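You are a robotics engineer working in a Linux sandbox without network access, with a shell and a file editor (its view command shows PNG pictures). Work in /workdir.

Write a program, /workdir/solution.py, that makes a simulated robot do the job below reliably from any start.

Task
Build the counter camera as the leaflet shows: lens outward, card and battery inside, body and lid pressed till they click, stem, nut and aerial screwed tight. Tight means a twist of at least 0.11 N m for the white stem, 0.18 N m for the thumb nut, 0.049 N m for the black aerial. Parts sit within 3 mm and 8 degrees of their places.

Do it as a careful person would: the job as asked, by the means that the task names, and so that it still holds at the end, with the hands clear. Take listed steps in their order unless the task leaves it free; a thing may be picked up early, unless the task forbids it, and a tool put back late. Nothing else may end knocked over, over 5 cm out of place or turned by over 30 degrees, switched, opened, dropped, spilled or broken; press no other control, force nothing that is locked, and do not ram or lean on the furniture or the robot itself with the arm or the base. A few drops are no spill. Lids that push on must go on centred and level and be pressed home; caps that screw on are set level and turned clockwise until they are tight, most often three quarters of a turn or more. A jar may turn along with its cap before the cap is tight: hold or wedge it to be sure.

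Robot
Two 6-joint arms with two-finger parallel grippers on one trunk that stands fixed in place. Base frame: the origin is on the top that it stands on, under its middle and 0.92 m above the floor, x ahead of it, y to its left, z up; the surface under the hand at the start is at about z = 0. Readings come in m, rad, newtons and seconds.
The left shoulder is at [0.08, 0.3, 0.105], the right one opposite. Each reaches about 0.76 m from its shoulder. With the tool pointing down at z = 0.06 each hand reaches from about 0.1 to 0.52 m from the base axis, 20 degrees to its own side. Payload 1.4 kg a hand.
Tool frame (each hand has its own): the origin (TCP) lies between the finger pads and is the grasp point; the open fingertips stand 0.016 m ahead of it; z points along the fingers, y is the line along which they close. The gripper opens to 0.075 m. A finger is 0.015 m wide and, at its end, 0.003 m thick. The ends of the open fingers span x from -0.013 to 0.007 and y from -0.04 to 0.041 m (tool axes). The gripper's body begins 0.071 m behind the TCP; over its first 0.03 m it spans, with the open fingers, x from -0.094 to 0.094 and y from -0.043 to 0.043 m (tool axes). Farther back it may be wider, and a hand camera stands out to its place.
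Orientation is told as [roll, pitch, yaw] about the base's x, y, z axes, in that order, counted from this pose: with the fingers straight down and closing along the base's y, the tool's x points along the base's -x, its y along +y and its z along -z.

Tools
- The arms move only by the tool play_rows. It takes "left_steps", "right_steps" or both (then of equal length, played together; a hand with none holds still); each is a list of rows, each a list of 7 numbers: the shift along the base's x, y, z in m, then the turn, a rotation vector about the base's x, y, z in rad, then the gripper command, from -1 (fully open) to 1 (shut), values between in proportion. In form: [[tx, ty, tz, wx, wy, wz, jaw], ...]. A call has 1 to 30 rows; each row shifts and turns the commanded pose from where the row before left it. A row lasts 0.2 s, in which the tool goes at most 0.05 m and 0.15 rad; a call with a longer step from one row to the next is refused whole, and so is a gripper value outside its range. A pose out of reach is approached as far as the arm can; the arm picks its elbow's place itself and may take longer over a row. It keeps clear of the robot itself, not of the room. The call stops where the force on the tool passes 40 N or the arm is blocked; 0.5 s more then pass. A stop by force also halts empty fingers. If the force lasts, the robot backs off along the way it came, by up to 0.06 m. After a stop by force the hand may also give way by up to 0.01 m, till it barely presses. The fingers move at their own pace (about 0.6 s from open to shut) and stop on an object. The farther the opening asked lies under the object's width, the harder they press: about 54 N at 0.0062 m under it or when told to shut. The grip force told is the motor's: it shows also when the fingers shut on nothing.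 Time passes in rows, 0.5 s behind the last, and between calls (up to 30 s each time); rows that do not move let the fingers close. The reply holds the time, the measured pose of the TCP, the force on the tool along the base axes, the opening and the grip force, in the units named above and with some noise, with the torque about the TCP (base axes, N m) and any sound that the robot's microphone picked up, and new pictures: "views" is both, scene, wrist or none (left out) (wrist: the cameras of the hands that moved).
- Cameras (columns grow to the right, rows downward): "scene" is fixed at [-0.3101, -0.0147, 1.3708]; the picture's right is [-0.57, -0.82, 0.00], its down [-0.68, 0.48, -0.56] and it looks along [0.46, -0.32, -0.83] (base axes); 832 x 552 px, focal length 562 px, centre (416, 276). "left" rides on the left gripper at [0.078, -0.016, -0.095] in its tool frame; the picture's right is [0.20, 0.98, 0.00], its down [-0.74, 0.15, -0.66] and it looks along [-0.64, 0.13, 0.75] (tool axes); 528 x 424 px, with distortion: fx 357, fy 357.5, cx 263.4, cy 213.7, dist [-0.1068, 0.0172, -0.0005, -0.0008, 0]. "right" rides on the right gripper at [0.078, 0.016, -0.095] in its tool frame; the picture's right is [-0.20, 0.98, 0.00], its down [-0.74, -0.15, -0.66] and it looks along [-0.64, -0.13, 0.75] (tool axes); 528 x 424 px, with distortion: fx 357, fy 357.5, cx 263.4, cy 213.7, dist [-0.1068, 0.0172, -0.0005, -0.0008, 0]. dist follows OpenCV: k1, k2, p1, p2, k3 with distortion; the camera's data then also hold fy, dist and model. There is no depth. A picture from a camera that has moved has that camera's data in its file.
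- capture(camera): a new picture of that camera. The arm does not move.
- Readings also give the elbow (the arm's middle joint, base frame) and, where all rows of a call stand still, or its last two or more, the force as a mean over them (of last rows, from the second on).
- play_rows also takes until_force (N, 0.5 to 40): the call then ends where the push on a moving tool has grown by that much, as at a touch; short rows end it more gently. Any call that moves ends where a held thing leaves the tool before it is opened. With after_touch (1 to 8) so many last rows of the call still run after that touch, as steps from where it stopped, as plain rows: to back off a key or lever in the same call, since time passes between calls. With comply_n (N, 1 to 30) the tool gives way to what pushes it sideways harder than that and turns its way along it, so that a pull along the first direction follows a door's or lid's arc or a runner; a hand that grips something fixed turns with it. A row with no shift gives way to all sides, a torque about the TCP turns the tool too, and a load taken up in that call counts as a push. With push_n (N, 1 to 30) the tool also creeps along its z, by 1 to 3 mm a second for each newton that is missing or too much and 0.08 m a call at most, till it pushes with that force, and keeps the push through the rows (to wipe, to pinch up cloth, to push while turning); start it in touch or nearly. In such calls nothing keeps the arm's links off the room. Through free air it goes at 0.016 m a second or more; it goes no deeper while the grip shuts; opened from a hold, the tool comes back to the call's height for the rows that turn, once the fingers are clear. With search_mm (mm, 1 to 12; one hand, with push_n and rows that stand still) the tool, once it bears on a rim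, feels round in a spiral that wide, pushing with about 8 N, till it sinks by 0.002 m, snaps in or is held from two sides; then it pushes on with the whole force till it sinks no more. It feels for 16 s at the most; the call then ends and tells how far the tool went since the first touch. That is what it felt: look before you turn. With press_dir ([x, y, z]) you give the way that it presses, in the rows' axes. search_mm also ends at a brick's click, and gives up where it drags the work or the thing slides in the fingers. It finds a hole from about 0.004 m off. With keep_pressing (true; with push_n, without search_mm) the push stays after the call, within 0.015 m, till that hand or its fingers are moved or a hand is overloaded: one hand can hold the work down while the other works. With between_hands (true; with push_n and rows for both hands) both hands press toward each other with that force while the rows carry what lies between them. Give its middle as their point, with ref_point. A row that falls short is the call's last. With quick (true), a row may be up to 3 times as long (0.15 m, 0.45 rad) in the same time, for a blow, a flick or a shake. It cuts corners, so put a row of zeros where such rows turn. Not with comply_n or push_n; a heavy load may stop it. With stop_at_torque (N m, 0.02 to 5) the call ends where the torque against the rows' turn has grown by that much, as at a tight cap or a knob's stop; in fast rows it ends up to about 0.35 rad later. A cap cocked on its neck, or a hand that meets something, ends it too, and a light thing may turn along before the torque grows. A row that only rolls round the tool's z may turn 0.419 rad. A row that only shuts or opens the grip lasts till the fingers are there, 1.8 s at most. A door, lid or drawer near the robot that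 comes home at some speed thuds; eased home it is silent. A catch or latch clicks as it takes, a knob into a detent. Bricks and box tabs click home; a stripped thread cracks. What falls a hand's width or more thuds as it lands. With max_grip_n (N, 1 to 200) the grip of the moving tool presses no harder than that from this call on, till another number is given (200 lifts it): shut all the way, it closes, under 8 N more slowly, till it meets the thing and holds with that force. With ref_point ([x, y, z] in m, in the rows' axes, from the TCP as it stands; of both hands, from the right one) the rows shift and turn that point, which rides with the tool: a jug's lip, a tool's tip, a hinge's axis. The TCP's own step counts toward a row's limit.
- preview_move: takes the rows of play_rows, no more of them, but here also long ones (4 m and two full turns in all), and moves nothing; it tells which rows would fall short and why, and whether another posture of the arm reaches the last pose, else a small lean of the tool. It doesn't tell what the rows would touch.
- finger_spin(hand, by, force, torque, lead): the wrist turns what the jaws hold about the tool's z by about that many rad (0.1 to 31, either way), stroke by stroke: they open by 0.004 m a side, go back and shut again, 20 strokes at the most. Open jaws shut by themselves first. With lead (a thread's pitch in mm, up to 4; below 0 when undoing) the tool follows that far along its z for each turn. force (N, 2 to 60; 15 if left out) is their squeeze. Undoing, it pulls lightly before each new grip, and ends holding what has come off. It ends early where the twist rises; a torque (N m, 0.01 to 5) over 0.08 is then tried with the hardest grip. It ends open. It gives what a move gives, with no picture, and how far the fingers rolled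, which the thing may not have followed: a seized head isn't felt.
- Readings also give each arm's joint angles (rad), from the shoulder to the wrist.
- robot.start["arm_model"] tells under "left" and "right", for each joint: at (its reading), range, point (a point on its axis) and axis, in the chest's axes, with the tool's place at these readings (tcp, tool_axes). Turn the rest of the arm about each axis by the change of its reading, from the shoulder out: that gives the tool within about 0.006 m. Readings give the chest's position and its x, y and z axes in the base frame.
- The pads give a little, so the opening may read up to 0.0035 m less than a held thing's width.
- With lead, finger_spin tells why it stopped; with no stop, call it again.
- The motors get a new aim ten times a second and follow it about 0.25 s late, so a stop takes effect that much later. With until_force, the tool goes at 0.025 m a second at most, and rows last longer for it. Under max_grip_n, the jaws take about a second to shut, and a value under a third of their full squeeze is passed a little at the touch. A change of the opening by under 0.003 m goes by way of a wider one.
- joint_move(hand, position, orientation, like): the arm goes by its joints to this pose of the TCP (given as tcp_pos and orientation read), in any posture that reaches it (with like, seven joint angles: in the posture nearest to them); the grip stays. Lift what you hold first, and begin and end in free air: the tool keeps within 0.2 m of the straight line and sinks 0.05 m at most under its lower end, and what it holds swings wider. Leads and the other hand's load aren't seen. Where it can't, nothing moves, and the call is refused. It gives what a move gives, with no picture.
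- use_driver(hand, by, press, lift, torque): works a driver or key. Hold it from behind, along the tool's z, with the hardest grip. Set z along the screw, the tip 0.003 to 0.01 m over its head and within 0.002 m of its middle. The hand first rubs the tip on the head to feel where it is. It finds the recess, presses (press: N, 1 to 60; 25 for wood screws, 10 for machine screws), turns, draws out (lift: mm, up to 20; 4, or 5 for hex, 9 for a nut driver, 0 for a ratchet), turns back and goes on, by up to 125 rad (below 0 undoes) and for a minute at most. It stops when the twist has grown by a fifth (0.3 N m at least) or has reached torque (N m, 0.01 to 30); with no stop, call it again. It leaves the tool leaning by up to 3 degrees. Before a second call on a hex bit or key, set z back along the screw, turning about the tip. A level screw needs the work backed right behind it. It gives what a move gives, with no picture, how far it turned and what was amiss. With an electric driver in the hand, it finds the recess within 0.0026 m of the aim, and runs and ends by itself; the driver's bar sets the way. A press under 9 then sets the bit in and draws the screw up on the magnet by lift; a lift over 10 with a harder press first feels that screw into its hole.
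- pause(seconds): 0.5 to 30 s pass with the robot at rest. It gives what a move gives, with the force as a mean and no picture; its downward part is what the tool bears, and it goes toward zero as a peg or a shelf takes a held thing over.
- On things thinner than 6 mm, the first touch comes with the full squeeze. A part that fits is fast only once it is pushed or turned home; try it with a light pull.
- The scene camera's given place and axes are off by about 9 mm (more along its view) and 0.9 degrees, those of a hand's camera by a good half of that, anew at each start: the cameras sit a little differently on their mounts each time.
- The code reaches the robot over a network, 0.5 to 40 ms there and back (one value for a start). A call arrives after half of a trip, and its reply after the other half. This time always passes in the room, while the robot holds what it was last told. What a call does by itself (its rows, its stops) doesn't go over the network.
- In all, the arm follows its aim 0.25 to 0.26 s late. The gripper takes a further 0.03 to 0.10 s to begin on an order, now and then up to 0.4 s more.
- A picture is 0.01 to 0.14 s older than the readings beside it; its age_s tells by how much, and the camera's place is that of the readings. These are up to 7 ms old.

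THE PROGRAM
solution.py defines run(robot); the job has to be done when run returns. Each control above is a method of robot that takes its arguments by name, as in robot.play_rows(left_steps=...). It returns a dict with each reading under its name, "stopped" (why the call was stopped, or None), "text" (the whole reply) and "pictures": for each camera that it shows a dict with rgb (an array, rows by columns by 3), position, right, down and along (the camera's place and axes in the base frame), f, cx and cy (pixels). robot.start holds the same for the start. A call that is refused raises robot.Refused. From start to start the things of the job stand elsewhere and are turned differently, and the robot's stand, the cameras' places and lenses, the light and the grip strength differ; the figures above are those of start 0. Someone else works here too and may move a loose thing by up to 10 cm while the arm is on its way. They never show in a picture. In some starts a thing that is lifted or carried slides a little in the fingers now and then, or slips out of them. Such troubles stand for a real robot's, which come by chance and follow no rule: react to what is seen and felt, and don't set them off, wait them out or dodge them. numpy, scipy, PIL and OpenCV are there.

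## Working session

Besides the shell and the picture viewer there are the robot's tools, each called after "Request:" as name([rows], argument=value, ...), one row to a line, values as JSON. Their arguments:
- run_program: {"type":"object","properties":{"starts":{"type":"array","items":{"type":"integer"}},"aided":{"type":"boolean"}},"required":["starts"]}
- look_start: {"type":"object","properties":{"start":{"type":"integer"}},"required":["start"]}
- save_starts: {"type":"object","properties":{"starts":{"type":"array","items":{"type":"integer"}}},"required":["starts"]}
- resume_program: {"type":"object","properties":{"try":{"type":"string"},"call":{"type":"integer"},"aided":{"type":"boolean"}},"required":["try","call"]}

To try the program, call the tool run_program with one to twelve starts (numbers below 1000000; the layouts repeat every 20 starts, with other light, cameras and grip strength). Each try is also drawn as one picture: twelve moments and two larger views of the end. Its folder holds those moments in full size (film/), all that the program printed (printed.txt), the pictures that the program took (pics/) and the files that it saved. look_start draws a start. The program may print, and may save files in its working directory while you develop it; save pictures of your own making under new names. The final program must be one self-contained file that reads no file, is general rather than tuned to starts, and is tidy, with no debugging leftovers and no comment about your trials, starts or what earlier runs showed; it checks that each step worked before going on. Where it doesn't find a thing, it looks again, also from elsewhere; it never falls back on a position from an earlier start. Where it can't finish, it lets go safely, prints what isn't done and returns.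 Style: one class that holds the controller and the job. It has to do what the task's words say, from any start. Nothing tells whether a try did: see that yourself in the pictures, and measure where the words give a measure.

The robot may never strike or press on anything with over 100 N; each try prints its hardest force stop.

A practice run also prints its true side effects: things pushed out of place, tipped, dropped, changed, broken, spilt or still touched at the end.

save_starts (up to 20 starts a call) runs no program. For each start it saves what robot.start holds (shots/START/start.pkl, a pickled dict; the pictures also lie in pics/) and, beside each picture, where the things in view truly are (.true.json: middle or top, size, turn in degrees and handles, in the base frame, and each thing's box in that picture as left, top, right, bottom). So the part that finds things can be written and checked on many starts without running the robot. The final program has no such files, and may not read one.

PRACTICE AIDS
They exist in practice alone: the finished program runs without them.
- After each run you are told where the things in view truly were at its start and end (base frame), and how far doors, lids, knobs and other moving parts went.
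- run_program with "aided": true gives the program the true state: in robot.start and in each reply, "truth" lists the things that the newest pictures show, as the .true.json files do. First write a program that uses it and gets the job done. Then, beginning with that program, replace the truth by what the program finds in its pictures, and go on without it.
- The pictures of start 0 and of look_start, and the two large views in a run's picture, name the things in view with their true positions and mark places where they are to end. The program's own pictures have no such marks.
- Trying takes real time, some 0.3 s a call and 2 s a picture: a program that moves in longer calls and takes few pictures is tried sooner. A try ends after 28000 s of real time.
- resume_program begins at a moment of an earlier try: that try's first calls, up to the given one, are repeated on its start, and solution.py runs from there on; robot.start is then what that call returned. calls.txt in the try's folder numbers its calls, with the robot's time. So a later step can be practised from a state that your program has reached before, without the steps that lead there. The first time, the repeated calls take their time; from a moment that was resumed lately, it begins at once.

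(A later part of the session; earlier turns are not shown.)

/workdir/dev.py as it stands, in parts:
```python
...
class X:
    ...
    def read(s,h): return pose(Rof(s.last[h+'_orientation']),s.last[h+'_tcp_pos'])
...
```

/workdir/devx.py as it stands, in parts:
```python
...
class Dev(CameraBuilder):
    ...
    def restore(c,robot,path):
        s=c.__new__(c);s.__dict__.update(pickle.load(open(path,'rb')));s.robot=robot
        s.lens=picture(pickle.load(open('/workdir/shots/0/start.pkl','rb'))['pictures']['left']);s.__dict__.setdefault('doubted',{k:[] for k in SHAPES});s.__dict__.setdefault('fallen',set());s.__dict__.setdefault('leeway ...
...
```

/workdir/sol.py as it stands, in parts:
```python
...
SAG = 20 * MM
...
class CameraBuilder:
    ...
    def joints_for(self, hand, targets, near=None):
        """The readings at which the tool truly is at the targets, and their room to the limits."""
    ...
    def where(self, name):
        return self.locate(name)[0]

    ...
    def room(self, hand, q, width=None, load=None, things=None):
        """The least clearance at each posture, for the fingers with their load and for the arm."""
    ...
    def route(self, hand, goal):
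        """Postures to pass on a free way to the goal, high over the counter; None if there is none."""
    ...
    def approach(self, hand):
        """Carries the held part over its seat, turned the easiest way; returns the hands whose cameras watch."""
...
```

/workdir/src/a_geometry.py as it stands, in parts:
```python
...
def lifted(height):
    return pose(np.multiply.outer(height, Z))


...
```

Request:
resume_program(try="033_start211", call=434, aided=true)

```text
start 211: the program ran to its end; ended at 655 s after 3 calls; force stops 0; side effects: cam body is still touched; picture: runs/034_start211/film.png
truly, at the start (base frame, m): round black foot middle [0.393, -0.034, 0.017], turned 66.0 degrees; grey arm middle [0.223, 0.097, 0.007], turned -15.0 degrees; orange battery middle [0.467, 0.099, 0.029], turned 148.0 degrees; white stem middle [0.452, 0.233, 0.059], turned -91.0 degrees; thumb nut middle [0.188, 0.283, 0.008], turned 157.0 degrees; white camera body middle [0.469, -0.2, 0.036], turned -148.0 degrees; grey lid middle [0.133, -0.063, 0.012], turned 130.0 degrees; black aerial middle [0.452, 0.173, 0.052], turned -91.0 degrees; blue parts board middle [0.367, 0.203, 0.01], turned -91.0 degrees; blue parts block middle [0.304, -0.226, 0.01], turned -91.0 degrees; green tray middle [0.527, -0.387, 0.008], turned -90.0 degrees; small green bag middle [0.298, -0.47, 0.049], its own corners [[0.194, -0.388, 0.049], [0.184, -0.538, 0.049], [0.384, -0.551, 0.048], [0.394, -0.401, 0.048]], 100% lying open; small red bag middle [0.296, -0.467, 0.045], its own corners [[0.187, -0.392, 0.044], [0.186, -0.542, 0.045], [0.386, -0.542, 0.044], [0.387, -0.392, 0.044]], 100% lying open; small red bag middle [0.297, -0.469, 0.041], its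 own corners [[0.187, -0.394, 0.041], [0.188, -0.544, 0.041], [0.388, -0.544, 0.04], [0.387, -0.394, 0.04]], 100% lying open; small blue bag middle [0.294, -0.468, 0.037], its own corners [[0.185, -0.394, 0.037], [0.185, -0.544, 0.036], [0.385, -0.543, 0.036], [0.385, -0.393, 0.036]], 100% lying open; small red bag middle [0.293, -0.465, 0.033], its own corners [[0.178, -0.399, 0.032], [0.189, -0.548, 0.032], [0.389, -0.533, 0.032], [0.377, -0.384, 0.032]], 100% lying open
truly, at the end (base frame, m): round black foot middle [0.393, -0.033, 0.017], turned 67.0 degrees; grey arm middle [0.35, -0.041, 0.104], turned -81.0 degrees; orange battery middle [0.467, 0.099, 0.029], turned 148.0 degrees; white stem middle [0.393, -0.033, 0.073], turned -70.0 degrees; thumb nut middle [0.393, -0.033, 0.119], turned 59.0 degrees; white camera body middle [0.317, -0.045, 0.153], turned -81.0 degrees; grey lid middle [0.133, -0.063, 0.012], turned 130.0 degrees; black aerial middle [0.452, 0.173, 0.052], turned -91.0 degrees; blue parts block middle [0.304, -0.226, 0.01], turned -91.0 degrees; blue parts board middle [0.367, 0.203, 0.01], turned -91.0 degrees; camera leaflet middle [0.625, -0.043, 0.133], turned -90.0 degrees; spares drawer middle [0.042, 0.09, -0.092], slid to 0.0 (shut 0.0, open 0.25); green tray middle [0.527, -0.387, 0.008], turned -90.0 degrees; small red bag middle [0.296, -0.467, 0.045], its own corners [[0.187, -0.392, 0.044], [0.186, -0.542, 0.045], [0.386, -0.542, 0.044], [0.387, -0.392, 0.044]], 100% lying open; small green bag middle [0.298, -0.47, 0.049], its own corners [[0.194, -0.388, 0.049], [0.184, -0.538, 0.049], [0.384, -0.551, 0.048], [0.394, -0.401, 0.048]], 100% lying open; small red bag middle [0.293, -0.465, 0.033], its own corners [[0.178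, -0.399, 0.032], [0.189, -0.548, 0.032], [0.389, -0.533, 0.032], [0.377, -0.384, 0.032]], 100% lying open
truly, parts that move: spares drawer slides from 0 (shut) to 250 (open) mm: 0 at the start, 0 to 0 on the way, 0 at the end
round black foot [0.393, -0.033, 0.017] 67.0 0
orange battery [0.467, 0.099, 0.029] 148.0 0
white stem [0.393, -0.033, 0.073] -70.0 0
white camera body [0.317, -0.045, 0.153] -81.0 1
grey lid [0.133, -0.063, 0.012] 130.0 0
black aerial [0.452, 0.173, 0.052] -91.0 0
grey arm [0.35, -0.041, 0.104] -81.0 0
thumb nut [0.393, -0.033, 0.119] 59.0 0
```

Request:
resume_program(try="033_start211", call=761, aided=true)

```text
start 211: the program ran to its end; ended at 1091 s after 3 calls; force stops 0; side effects: none; picture: runs/035_start211/film.png
truly, at the start (base frame, m): round black foot middle [0.393, -0.034, 0.017], turned 66.0 degrees; grey arm middle [0.223, 0.097, 0.007], turned -15.0 degrees; orange battery middle [0.467, 0.099, 0.029], turned 148.0 degrees; white stem middle [0.452, 0.233, 0.059], turned -91.0 degrees; thumb nut middle [0.188, 0.283, 0.008], turned 157.0 degrees; white camera body middle [0.469, -0.2, 0.036], turned -148.0 degrees; grey lid middle [0.133, -0.063, 0.012], turned 130.0 degrees; black aerial middle [0.452, 0.173, 0.052], turned -91.0 degrees; blue parts board middle [0.367, 0.203, 0.01], turned -91.0 degrees; blue parts block middle [0.304, -0.226, 0.01], turned -91.0 degrees; green tray middle [0.527, -0.387, 0.008], turned -90.0 degrees; small green bag middle [0.298, -0.47, 0.049], its own corners [[0.194, -0.388, 0.049], [0.184, -0.538, 0.049], [0.384, -0.551, 0.048], [0.394, -0.401, 0.048]], 100% lying open; small red bag middle [0.296, -0.467, 0.045], its own corners [[0.187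, -0.392, 0.044], [0.186, -0.542, 0.045], [0.386, -0.542, 0.044], [0.387, -0.392, 0.044]], 100% lying open; small red bag middle [0.297, -0.469, 0.041], its own corners [[0.187, -0.394, 0.041], [0.188, -0.544, 0.041], [0.388, -0.544, 0.04], [0.387, -0.394, 0.04]], 100% lying open; small blue bag middle [0.294, -0.468, 0.037], its own corners [[0.185, -0.394, 0.037], [0.185, -0.544, 0.036], [0.385, -0.543, 0.036], [0.385, -0.393, 0.036]], 100% lying open; small red bag middle [0.293, -0.465, 0.033], its own corners [[0.178, -0.399, 0.032], [0.189, -0.548, 0.032], [0.389, -0.533, 0.032], [0.377, -0.384, 0.032]], 100% lying open
truly, at the end (base frame, m): round black foot middle [0.393, -0.033, 0.017], turned 67.0 degrees; grey arm middle [0.35, -0.044, 0.104], turned -77.0 degrees; white stem middle [0.393, -0.033, 0.073], turned -65.0 degrees; thumb nut middle [0.393, -0.033, 0.119], turned 64.0 degrees; white camera body middle [0.319, -0.051, 0.14], turned -76.0 degrees; grey lid middle [0.311, -0.054, 0.179], turned 104.0 degrees; black aerial middle [0.347, -0.044, 0.211], turned -49.0 degrees; camera leaflet middle [0.625, -0.043, 0.133], turned -90.0 degrees; blue parts block middle [0.303, -0.225, 0.01], turned -91.0 degrees; blue parts board middle [0.367, 0.203, 0.01], turned -91.0 degrees; green tray middle [0.527, -0.387, 0.008], turned -90.0 degrees
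truly, parts that move: spares drawer slides from 0 (shut) to 250 (open) mm: 0 at the start, 0 to 0 on the way, 0 at the end; stationery drawer slides from 0 (shut) to 250 (open) mm: 0 at the start, 0 to 0 on the way, 0 at the end
round black foot [0.393, -0.033, 0.017] 67.0 0
grey arm [0.35, -0.044, 0.104] -77.0 0
orange battery [0.303, -0.055, 0.155] 104.0 0
white stem [0.393, -0.033, 0.073] -65.0 0
thumb nut [0.393, -0.033, 0.119] 64.0 0
white camera body [0.319, -0.051, 0.14] -76.0 0
grey lid [0.311, -0.054, 0.179] 104.0 0
black aerial [0.347, -0.044, 0.211] -49.0 0
```

```bash
cd /workdir; cp sol_v1.py solution.py
```

```text
(no output)
```

```bash
cd /workdir; cmp solution.py sol_v1.py && cmp solution.py runs/033_start211/solution.py && echo "solution.py is the tried version"; cat rp.py | head -40; ls runs/031_start58/snap_* runs/031_start55/snap_*
```

```text
solution.py is the tried version
"""offline helpers: load saved pictures, set readings from them"""
from devx import *
import json,glob
from PIL import Image
def load(run,n):
    f=glob.glob(f'/workdir/runs/{run}/pics/{n:03d}_*.json')[0];d=json.load(open(f));d['rgb']=np.array(Image.open(f[:-4]+'png').convert('RGB'))
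    return f.split('_')[-1][:-5],d
def nominal(h):
    st=pickle.load(open('/workdir/shots/0/start.pkl','rb'));c=CameraBuilder(Record(start=st));return c.value[h,'camera']
def goto(c,h,d):
    T=from_axes([d['right'],d['down'],d['along']],d['position'])@inv(nominal(h));r=dict(c.reply)
    q,m=None,None
    for near in(c.arms[h].q,c.joints_for(h,T)[0]):
        q,ok=c.ideal_joints(h,T,near,60)
        if ok and (q>c.arms[h].limits[0]-.02).all() and (q<c.arms[h].limits[1]+.02).all():break
    r[h+'_tcp_pos']=T[:3,3];r[h+'_orientation']=Rotation.from_matrix((T@FINGERS_DOWN)[:3,:3]).as_euler('xyz');r[h+'_joint angles']=np.insert(q,2,0);c.take_readings(r)
def files(run):
    caps=[int(l.split()[0]) for l in open(f'/workdir/runs/{run}/calls.txt') if 'capture' in l]
    fs=sorted((f for f in glob.glob(f'/workdir/runs/{run}/pics/*.json') if not f.split('/')[-1].startswith('000')),key=lambda f:int(f.split('/')[-1].split('_')[0]))
    return dict(zip(caps,fs[-len(caps):] if len(fs)>len(caps) else fs))
def load(run,n):
    f=files(run)[n];d=json.load(open(f));d['rgb']=np.array(Image.open(f[:-4]+'png').convert('RGB'))
    return f.split('_')[-1][:-5],d
def overlay(pic,fits,scale=2):
    im=cv2.resize(pic.rgb[...,::-1],None,fx=scale,fy=scale,interpolation=cv2.INTER_CUBIC);im=cv2.LUT(im,(255*(np.arange(256)/255.)**.75).astype(np.uint8))
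    for v in fits:
        for (a,b),hit in zip(v.seen.pixels*scale+.5,v.hits):cv2.circle(im,(int(a*8),int(b*8)),9,(0,255,0) if hit else (0,0,255),-1,cv2.LINE_AA,3)
    return im[::-1,::-1].copy()
def convert(c):
    A=np.eye(len(c.cov))
    for k,v in c.value.items():
        if v.ndim==2:A[c.slot[k],c.slot[k]]=adjoint(v)
    c.cov=A@c.cov@A.T;return c
def state(run,n,cls=None):
    s=int(run.split('start')[1]);st=pickle.load(open('/workdir/shots/0/start.pkl','rb'))
    c=(cls or CameraBuilder)(Record(start=st));c.__dict__.update(pickle.load(open(f'/workdir/runs/{run}/st/{n:03d}.pkl','rb')));return c
def snap(run,tag,cls=None):
    st=pickle.load(open('/workdir/shots/0/start.pkl','rb'))
    c=(cls or CameraBuilder)(Record(start=st));c.__dict__.update(pickle.load(open(f'/workdir/runs/{run}/snap_{tag}.pkl','rb')));return c
runs/031_start55/snap_aerial.pkl
runs/031_start55/snap_arm.pkl
runs/031_start55/snap_back453.pkl
runs/031_start55/snap_back787.pkl
runs/031_start55/snap_battery.pkl
runs/031_start55/snap_body.pkl
runs/031_start55/snap_card.pkl
runs/031_start55/snap_lid.pkl
runs/031_start55/snap_nut.pkl
runs/031_start55/snap_secure.pkl
runs/031_start55/snap_stem.pkl
runs/031_start58/snap_aerial.pkl
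runs/031_start58/snap_arm.pkl
runs/031_start58/snap_back491.pkl
runs/031_start58/snap_battery.pkl
runs/031_start58/snap_body.pkl
runs/031_start58/snap_card.pkl
runs/031_start58/snap_lid.pkl
runs/031_start58/snap_nut.pkl
runs/031_start58/snap_secure.pkl
runs/031_start58/snap_stem.pkl
```

```bash
cd /workdir; export OMP_NUM_THREADS=1; cat > rt.py <<'EOF'
"""how often the route planner finds a way from the logged setbacks"""
import sys,pickle,time
from devx import *
import devx
devx.say=lambda *a:None
class R:
    class Refused(Exception):pass
class Stop(Exception):pass
def case(run,tag,hand):
    s=Dev.restore(R(),f'/workdir/runs/{run}/snap_{tag}.pkl');goal=[]
    def arrive(h,tools,jaw=None):
        q=s.joints_for(h,tools)[0];s.arms[h].claim=q;goal.append(q[0]);raise Stop
    s.arrive=arrive
    try:s.approach(hand)
    except Stop:pass
    return s,goal[0]
if __name__=='__main__':
  for run,tag,hand in(('031_start58','back491','left'),('031_start55','back787','right')):
    s,g=case(run,tag,hand);a=s.arms[hand];t=time.process_time()
    ok=[s.route(hand,g) for _ in range(8)]
    print(run,[w and len(w) for w in ok],'cpu each %.1f'%((time.process_time()-t)/8))
    print(' q',a.q.round(2).tolist(),'goal',g.round(2).tolist());print(' limits',a.limits.round(2).tolist())
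    load=s.load(hand);load2=np.vstack([load,load[::2]-SAG*s.where(hand)[2,:3]])
    print(' room',np.array(s.room(hand,np.array([a.q,g]),a.width,load2))*1e3,'tool',s.where(hand)[:3,3]*1e3)
    up=s.where(hand)[None]+lifted(np.linspace(.01,.12,12))-np.eye(4);q,m=s.joints_for(hand,up,a.q)
    print(' straight up: margin',m.round(2).tolist());print(np.array(s.room(hand,q,a.width,load2))*1e3)
EOF
timeout 500 python3 rt.py
```

```text
031_start58 [3, 3, 3, 3, 3, 2, 2, 3] cpu each 4.1
 q [1.74, -0.65, 2.52, 0.88, 1.96, 0.97] goal [0.88, 0.18, 1.22, 1.12, 1.51, -0.02]
 limits [[-2.58, -1.54, 0.03, -1.54, 0.03, -2.06], [3.02, 2.06, 3.05, 1.54, 3.11, 2.06]]
 room [[13.1  6.9]
 [14.8 31.2]] tool [ 73.2 139.9  55.4]
 straight up: margin [0.57, 0.58, 0.54, 0.5, 0.46, 0.43, 0.39, 0.36, 0.32, 0.29, 0.25, 0.22]
[[23.1 33.1 37.8 37.8 37.8 37.8 38.  36.4 34.8 33.3 31.7 30.1]
 [13.2 11.6 10.   8.4  6.9  5.3  3.7  2.1  0.5 -1.  -2.6 -4.2]]
031_start55 [3, None, 4, 3, 3, 3, 4, 3] cpu each 4.8
 q [2.08, -0.53, 2.47, 1.05, 2.24, 1.37] goal [1.09, 0.17, 1.28, 0.93, 1.9, 0.32]
 limits [[-2.58, -1.54, 0.03, -1.54, 0.03, -2.06], [3.02, 2.06, 3.05, 1.54, 3.11, 2.06]]
 room [[12.8  7.7]
 [25.8 37.4]] tool [  60.7 -137.7   62.9]
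 straight up: margin [0.45, 0.41, 0.37, 0.33, 0.29, 0.25, 0.21, 0.18, 0.14, 0.11, 0.07, 0.04]
[[22.8 32.8 34.6 34.6 34.6 33.1 31.5 29.9 28.3 26.8 25.2 23.6]
 [26.7 27.3 26.6 25.  23.4 21.7 20.1 18.5 16.9 15.3 13.7 12. ]]
```

```bash
cd /workdir && cmp solution.py sol_v1.py && echo same && wc -l solution.py && python3 -c "import ast;ast.parse(open('solution.py').read());print('ok')" && grep -nE "open\(|pickle|\.json|truth|np\.load|imwrite|\.save\(" solution.py | head; grep -nE "^class |^def " solution.py; awk 'length>120' solution.py | wc -l
```

```text
same
2357 solution.py
ok
1361:            blocked = next((leg for leg in zip(way, way[1:]) if not is_open(*leg)), None)
34:def unit(v):
38:def pose(shift=(0, 0, 0), turn=(0, 0, 0)):
49:def yawed(angle):
53:def lifted(height):
57:def from_axes(axes, origin):
61:def rotvec(matrices):
66:def gap(start, end):
72:def nudged(frame, step):
77:def place(frame, points):
82:def skew(v):
86:def adjoint(frame):
91:def heading(frame):
95:def wrapped(angle, period=2 * np.pi):
99:def spaced(start, end, count):
107:def edge(start, end, first, second, soft, step=3 * MM):
114:def solid(corners, edges, frame=np.eye(4)):
128:def box(x, y, z, soft=0., frame=np.eye(4), hollow=False):
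144:def rod(radius, z, soft=0., top=None, rims=(0, 1), frame=np.eye(4), hollow=False):
164:def shape(*solids):
185:def fingers(width):
290:def middle_of(name, frames):
294:def grounded(name, frame):
299:def level_axes(name, frame):
304:def distances(form, frame, points):
317:def picture(data):
327:def project(pic, points):
336:def rays(pic, pixels):
342:def in_view(pic, points, border=4):
349:def sample(image, pixels):
355:def likeness(name, tints):
361:def silhouette(pic, form, frame):
373:def moved_planes(planes, frame, grow):
379:def behind_solids(points, planes):
387:def behind_balls(points, balls):
393:def outline(pic, form, frame, screen=None):
423:def edge_candidates(pic, seen, reach):
437:def best_shift(pic, pixels, directions, weights, spread):
457:def slide(pic, form, frame, spread, screen):
483:def align(pic, form, expected, spread, screen, start=None):
605:def require(condition, complaint):
611:def noise(deviation, about=np.eye(4)):
617:def awkwardness(pitches):
622:def grip_table(tables, pitches):
632:def grips(name):
642:def fallen_grips(name):
648:def clearing(name):
653:def pointing(yaws, pitches):
658:class CameraBuilder:
2356:def run(robot):
0
```

```bash
cd /workdir && grep -nE "#" solution.py | grep -iE "start|trial|run |earlier|try|tried" | head -20; sed -n 1,60p solution.py
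```

```text
"""Builds the counter camera of the leaflet with two soft arms and their wrist cameras.

One Kalman filter holds what is believed about the arms (base, joint and camera errors) and about
every part. Each picture corrects it by fitting the edges of the parts' shapes and of the fingers.
Lengths are in metres; shapes and the tables that describe them are written in millimetres.
"""
import contextlib
import functools
import itertools
import re
from types import SimpleNamespace as Record

import cv2
import numpy as np
from numpy.linalg import inv, norm, solve
from scipy.sparse.csgraph import shortest_path
from scipy.spatial import ConvexHull
from scipy.spatial.distance import cdist
from scipy.spatial.transform import Rotation

MM = 1e-3
DEG = np.pi / 180
X, Y, Z = np.eye(3)
SIDE = {'left': 1, 'right': -1}
OTHER = {'left': 'right', 'right': 'left'}
JOINTS = [0, 1, 3, 4, 5, 6]
FINGERS_DOWN = np.diag([-1., 1., -1., 1.])
OPEN = 75 * MM
REST = np.array([-.25, -.25, 1.6, 1.2, np.pi / 2, 0])


# ---------------------------------------------------------------- poses

def unit(v):
    return v / np.maximum(norm(v, axis=-1, keepdims=True), 1e-12)


def pose(shift=(0, 0, 0), turn=(0, 0, 0)):
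    """The 4 x 4 poses of shifts and rotation vectors."""
    shift, turn = np.broadcast_arrays(np.asarray(shift, float), np.asarray(turn, float))
    result = np.zeros(shift.shape[:-1] + (4, 4))
    matrices = Rotation.from_rotvec(turn.reshape(-1, 3).copy()).as_matrix()
    result[..., :3, :3] = matrices.reshape(shift.shape + (3,))
    result[..., :3, 3] = shift
    result[..., 3, 3] = 1
    return result


def yawed(angle):
    return pose(turn=np.multiply.outer(angle, Z))


def lifted(height):
    return pose(np.multiply.outer(height, Z))


def from_axes(axes, origin):
    return pose(origin, Rotation.from_matrix(np.transpose(axes)).as_rotvec())
```

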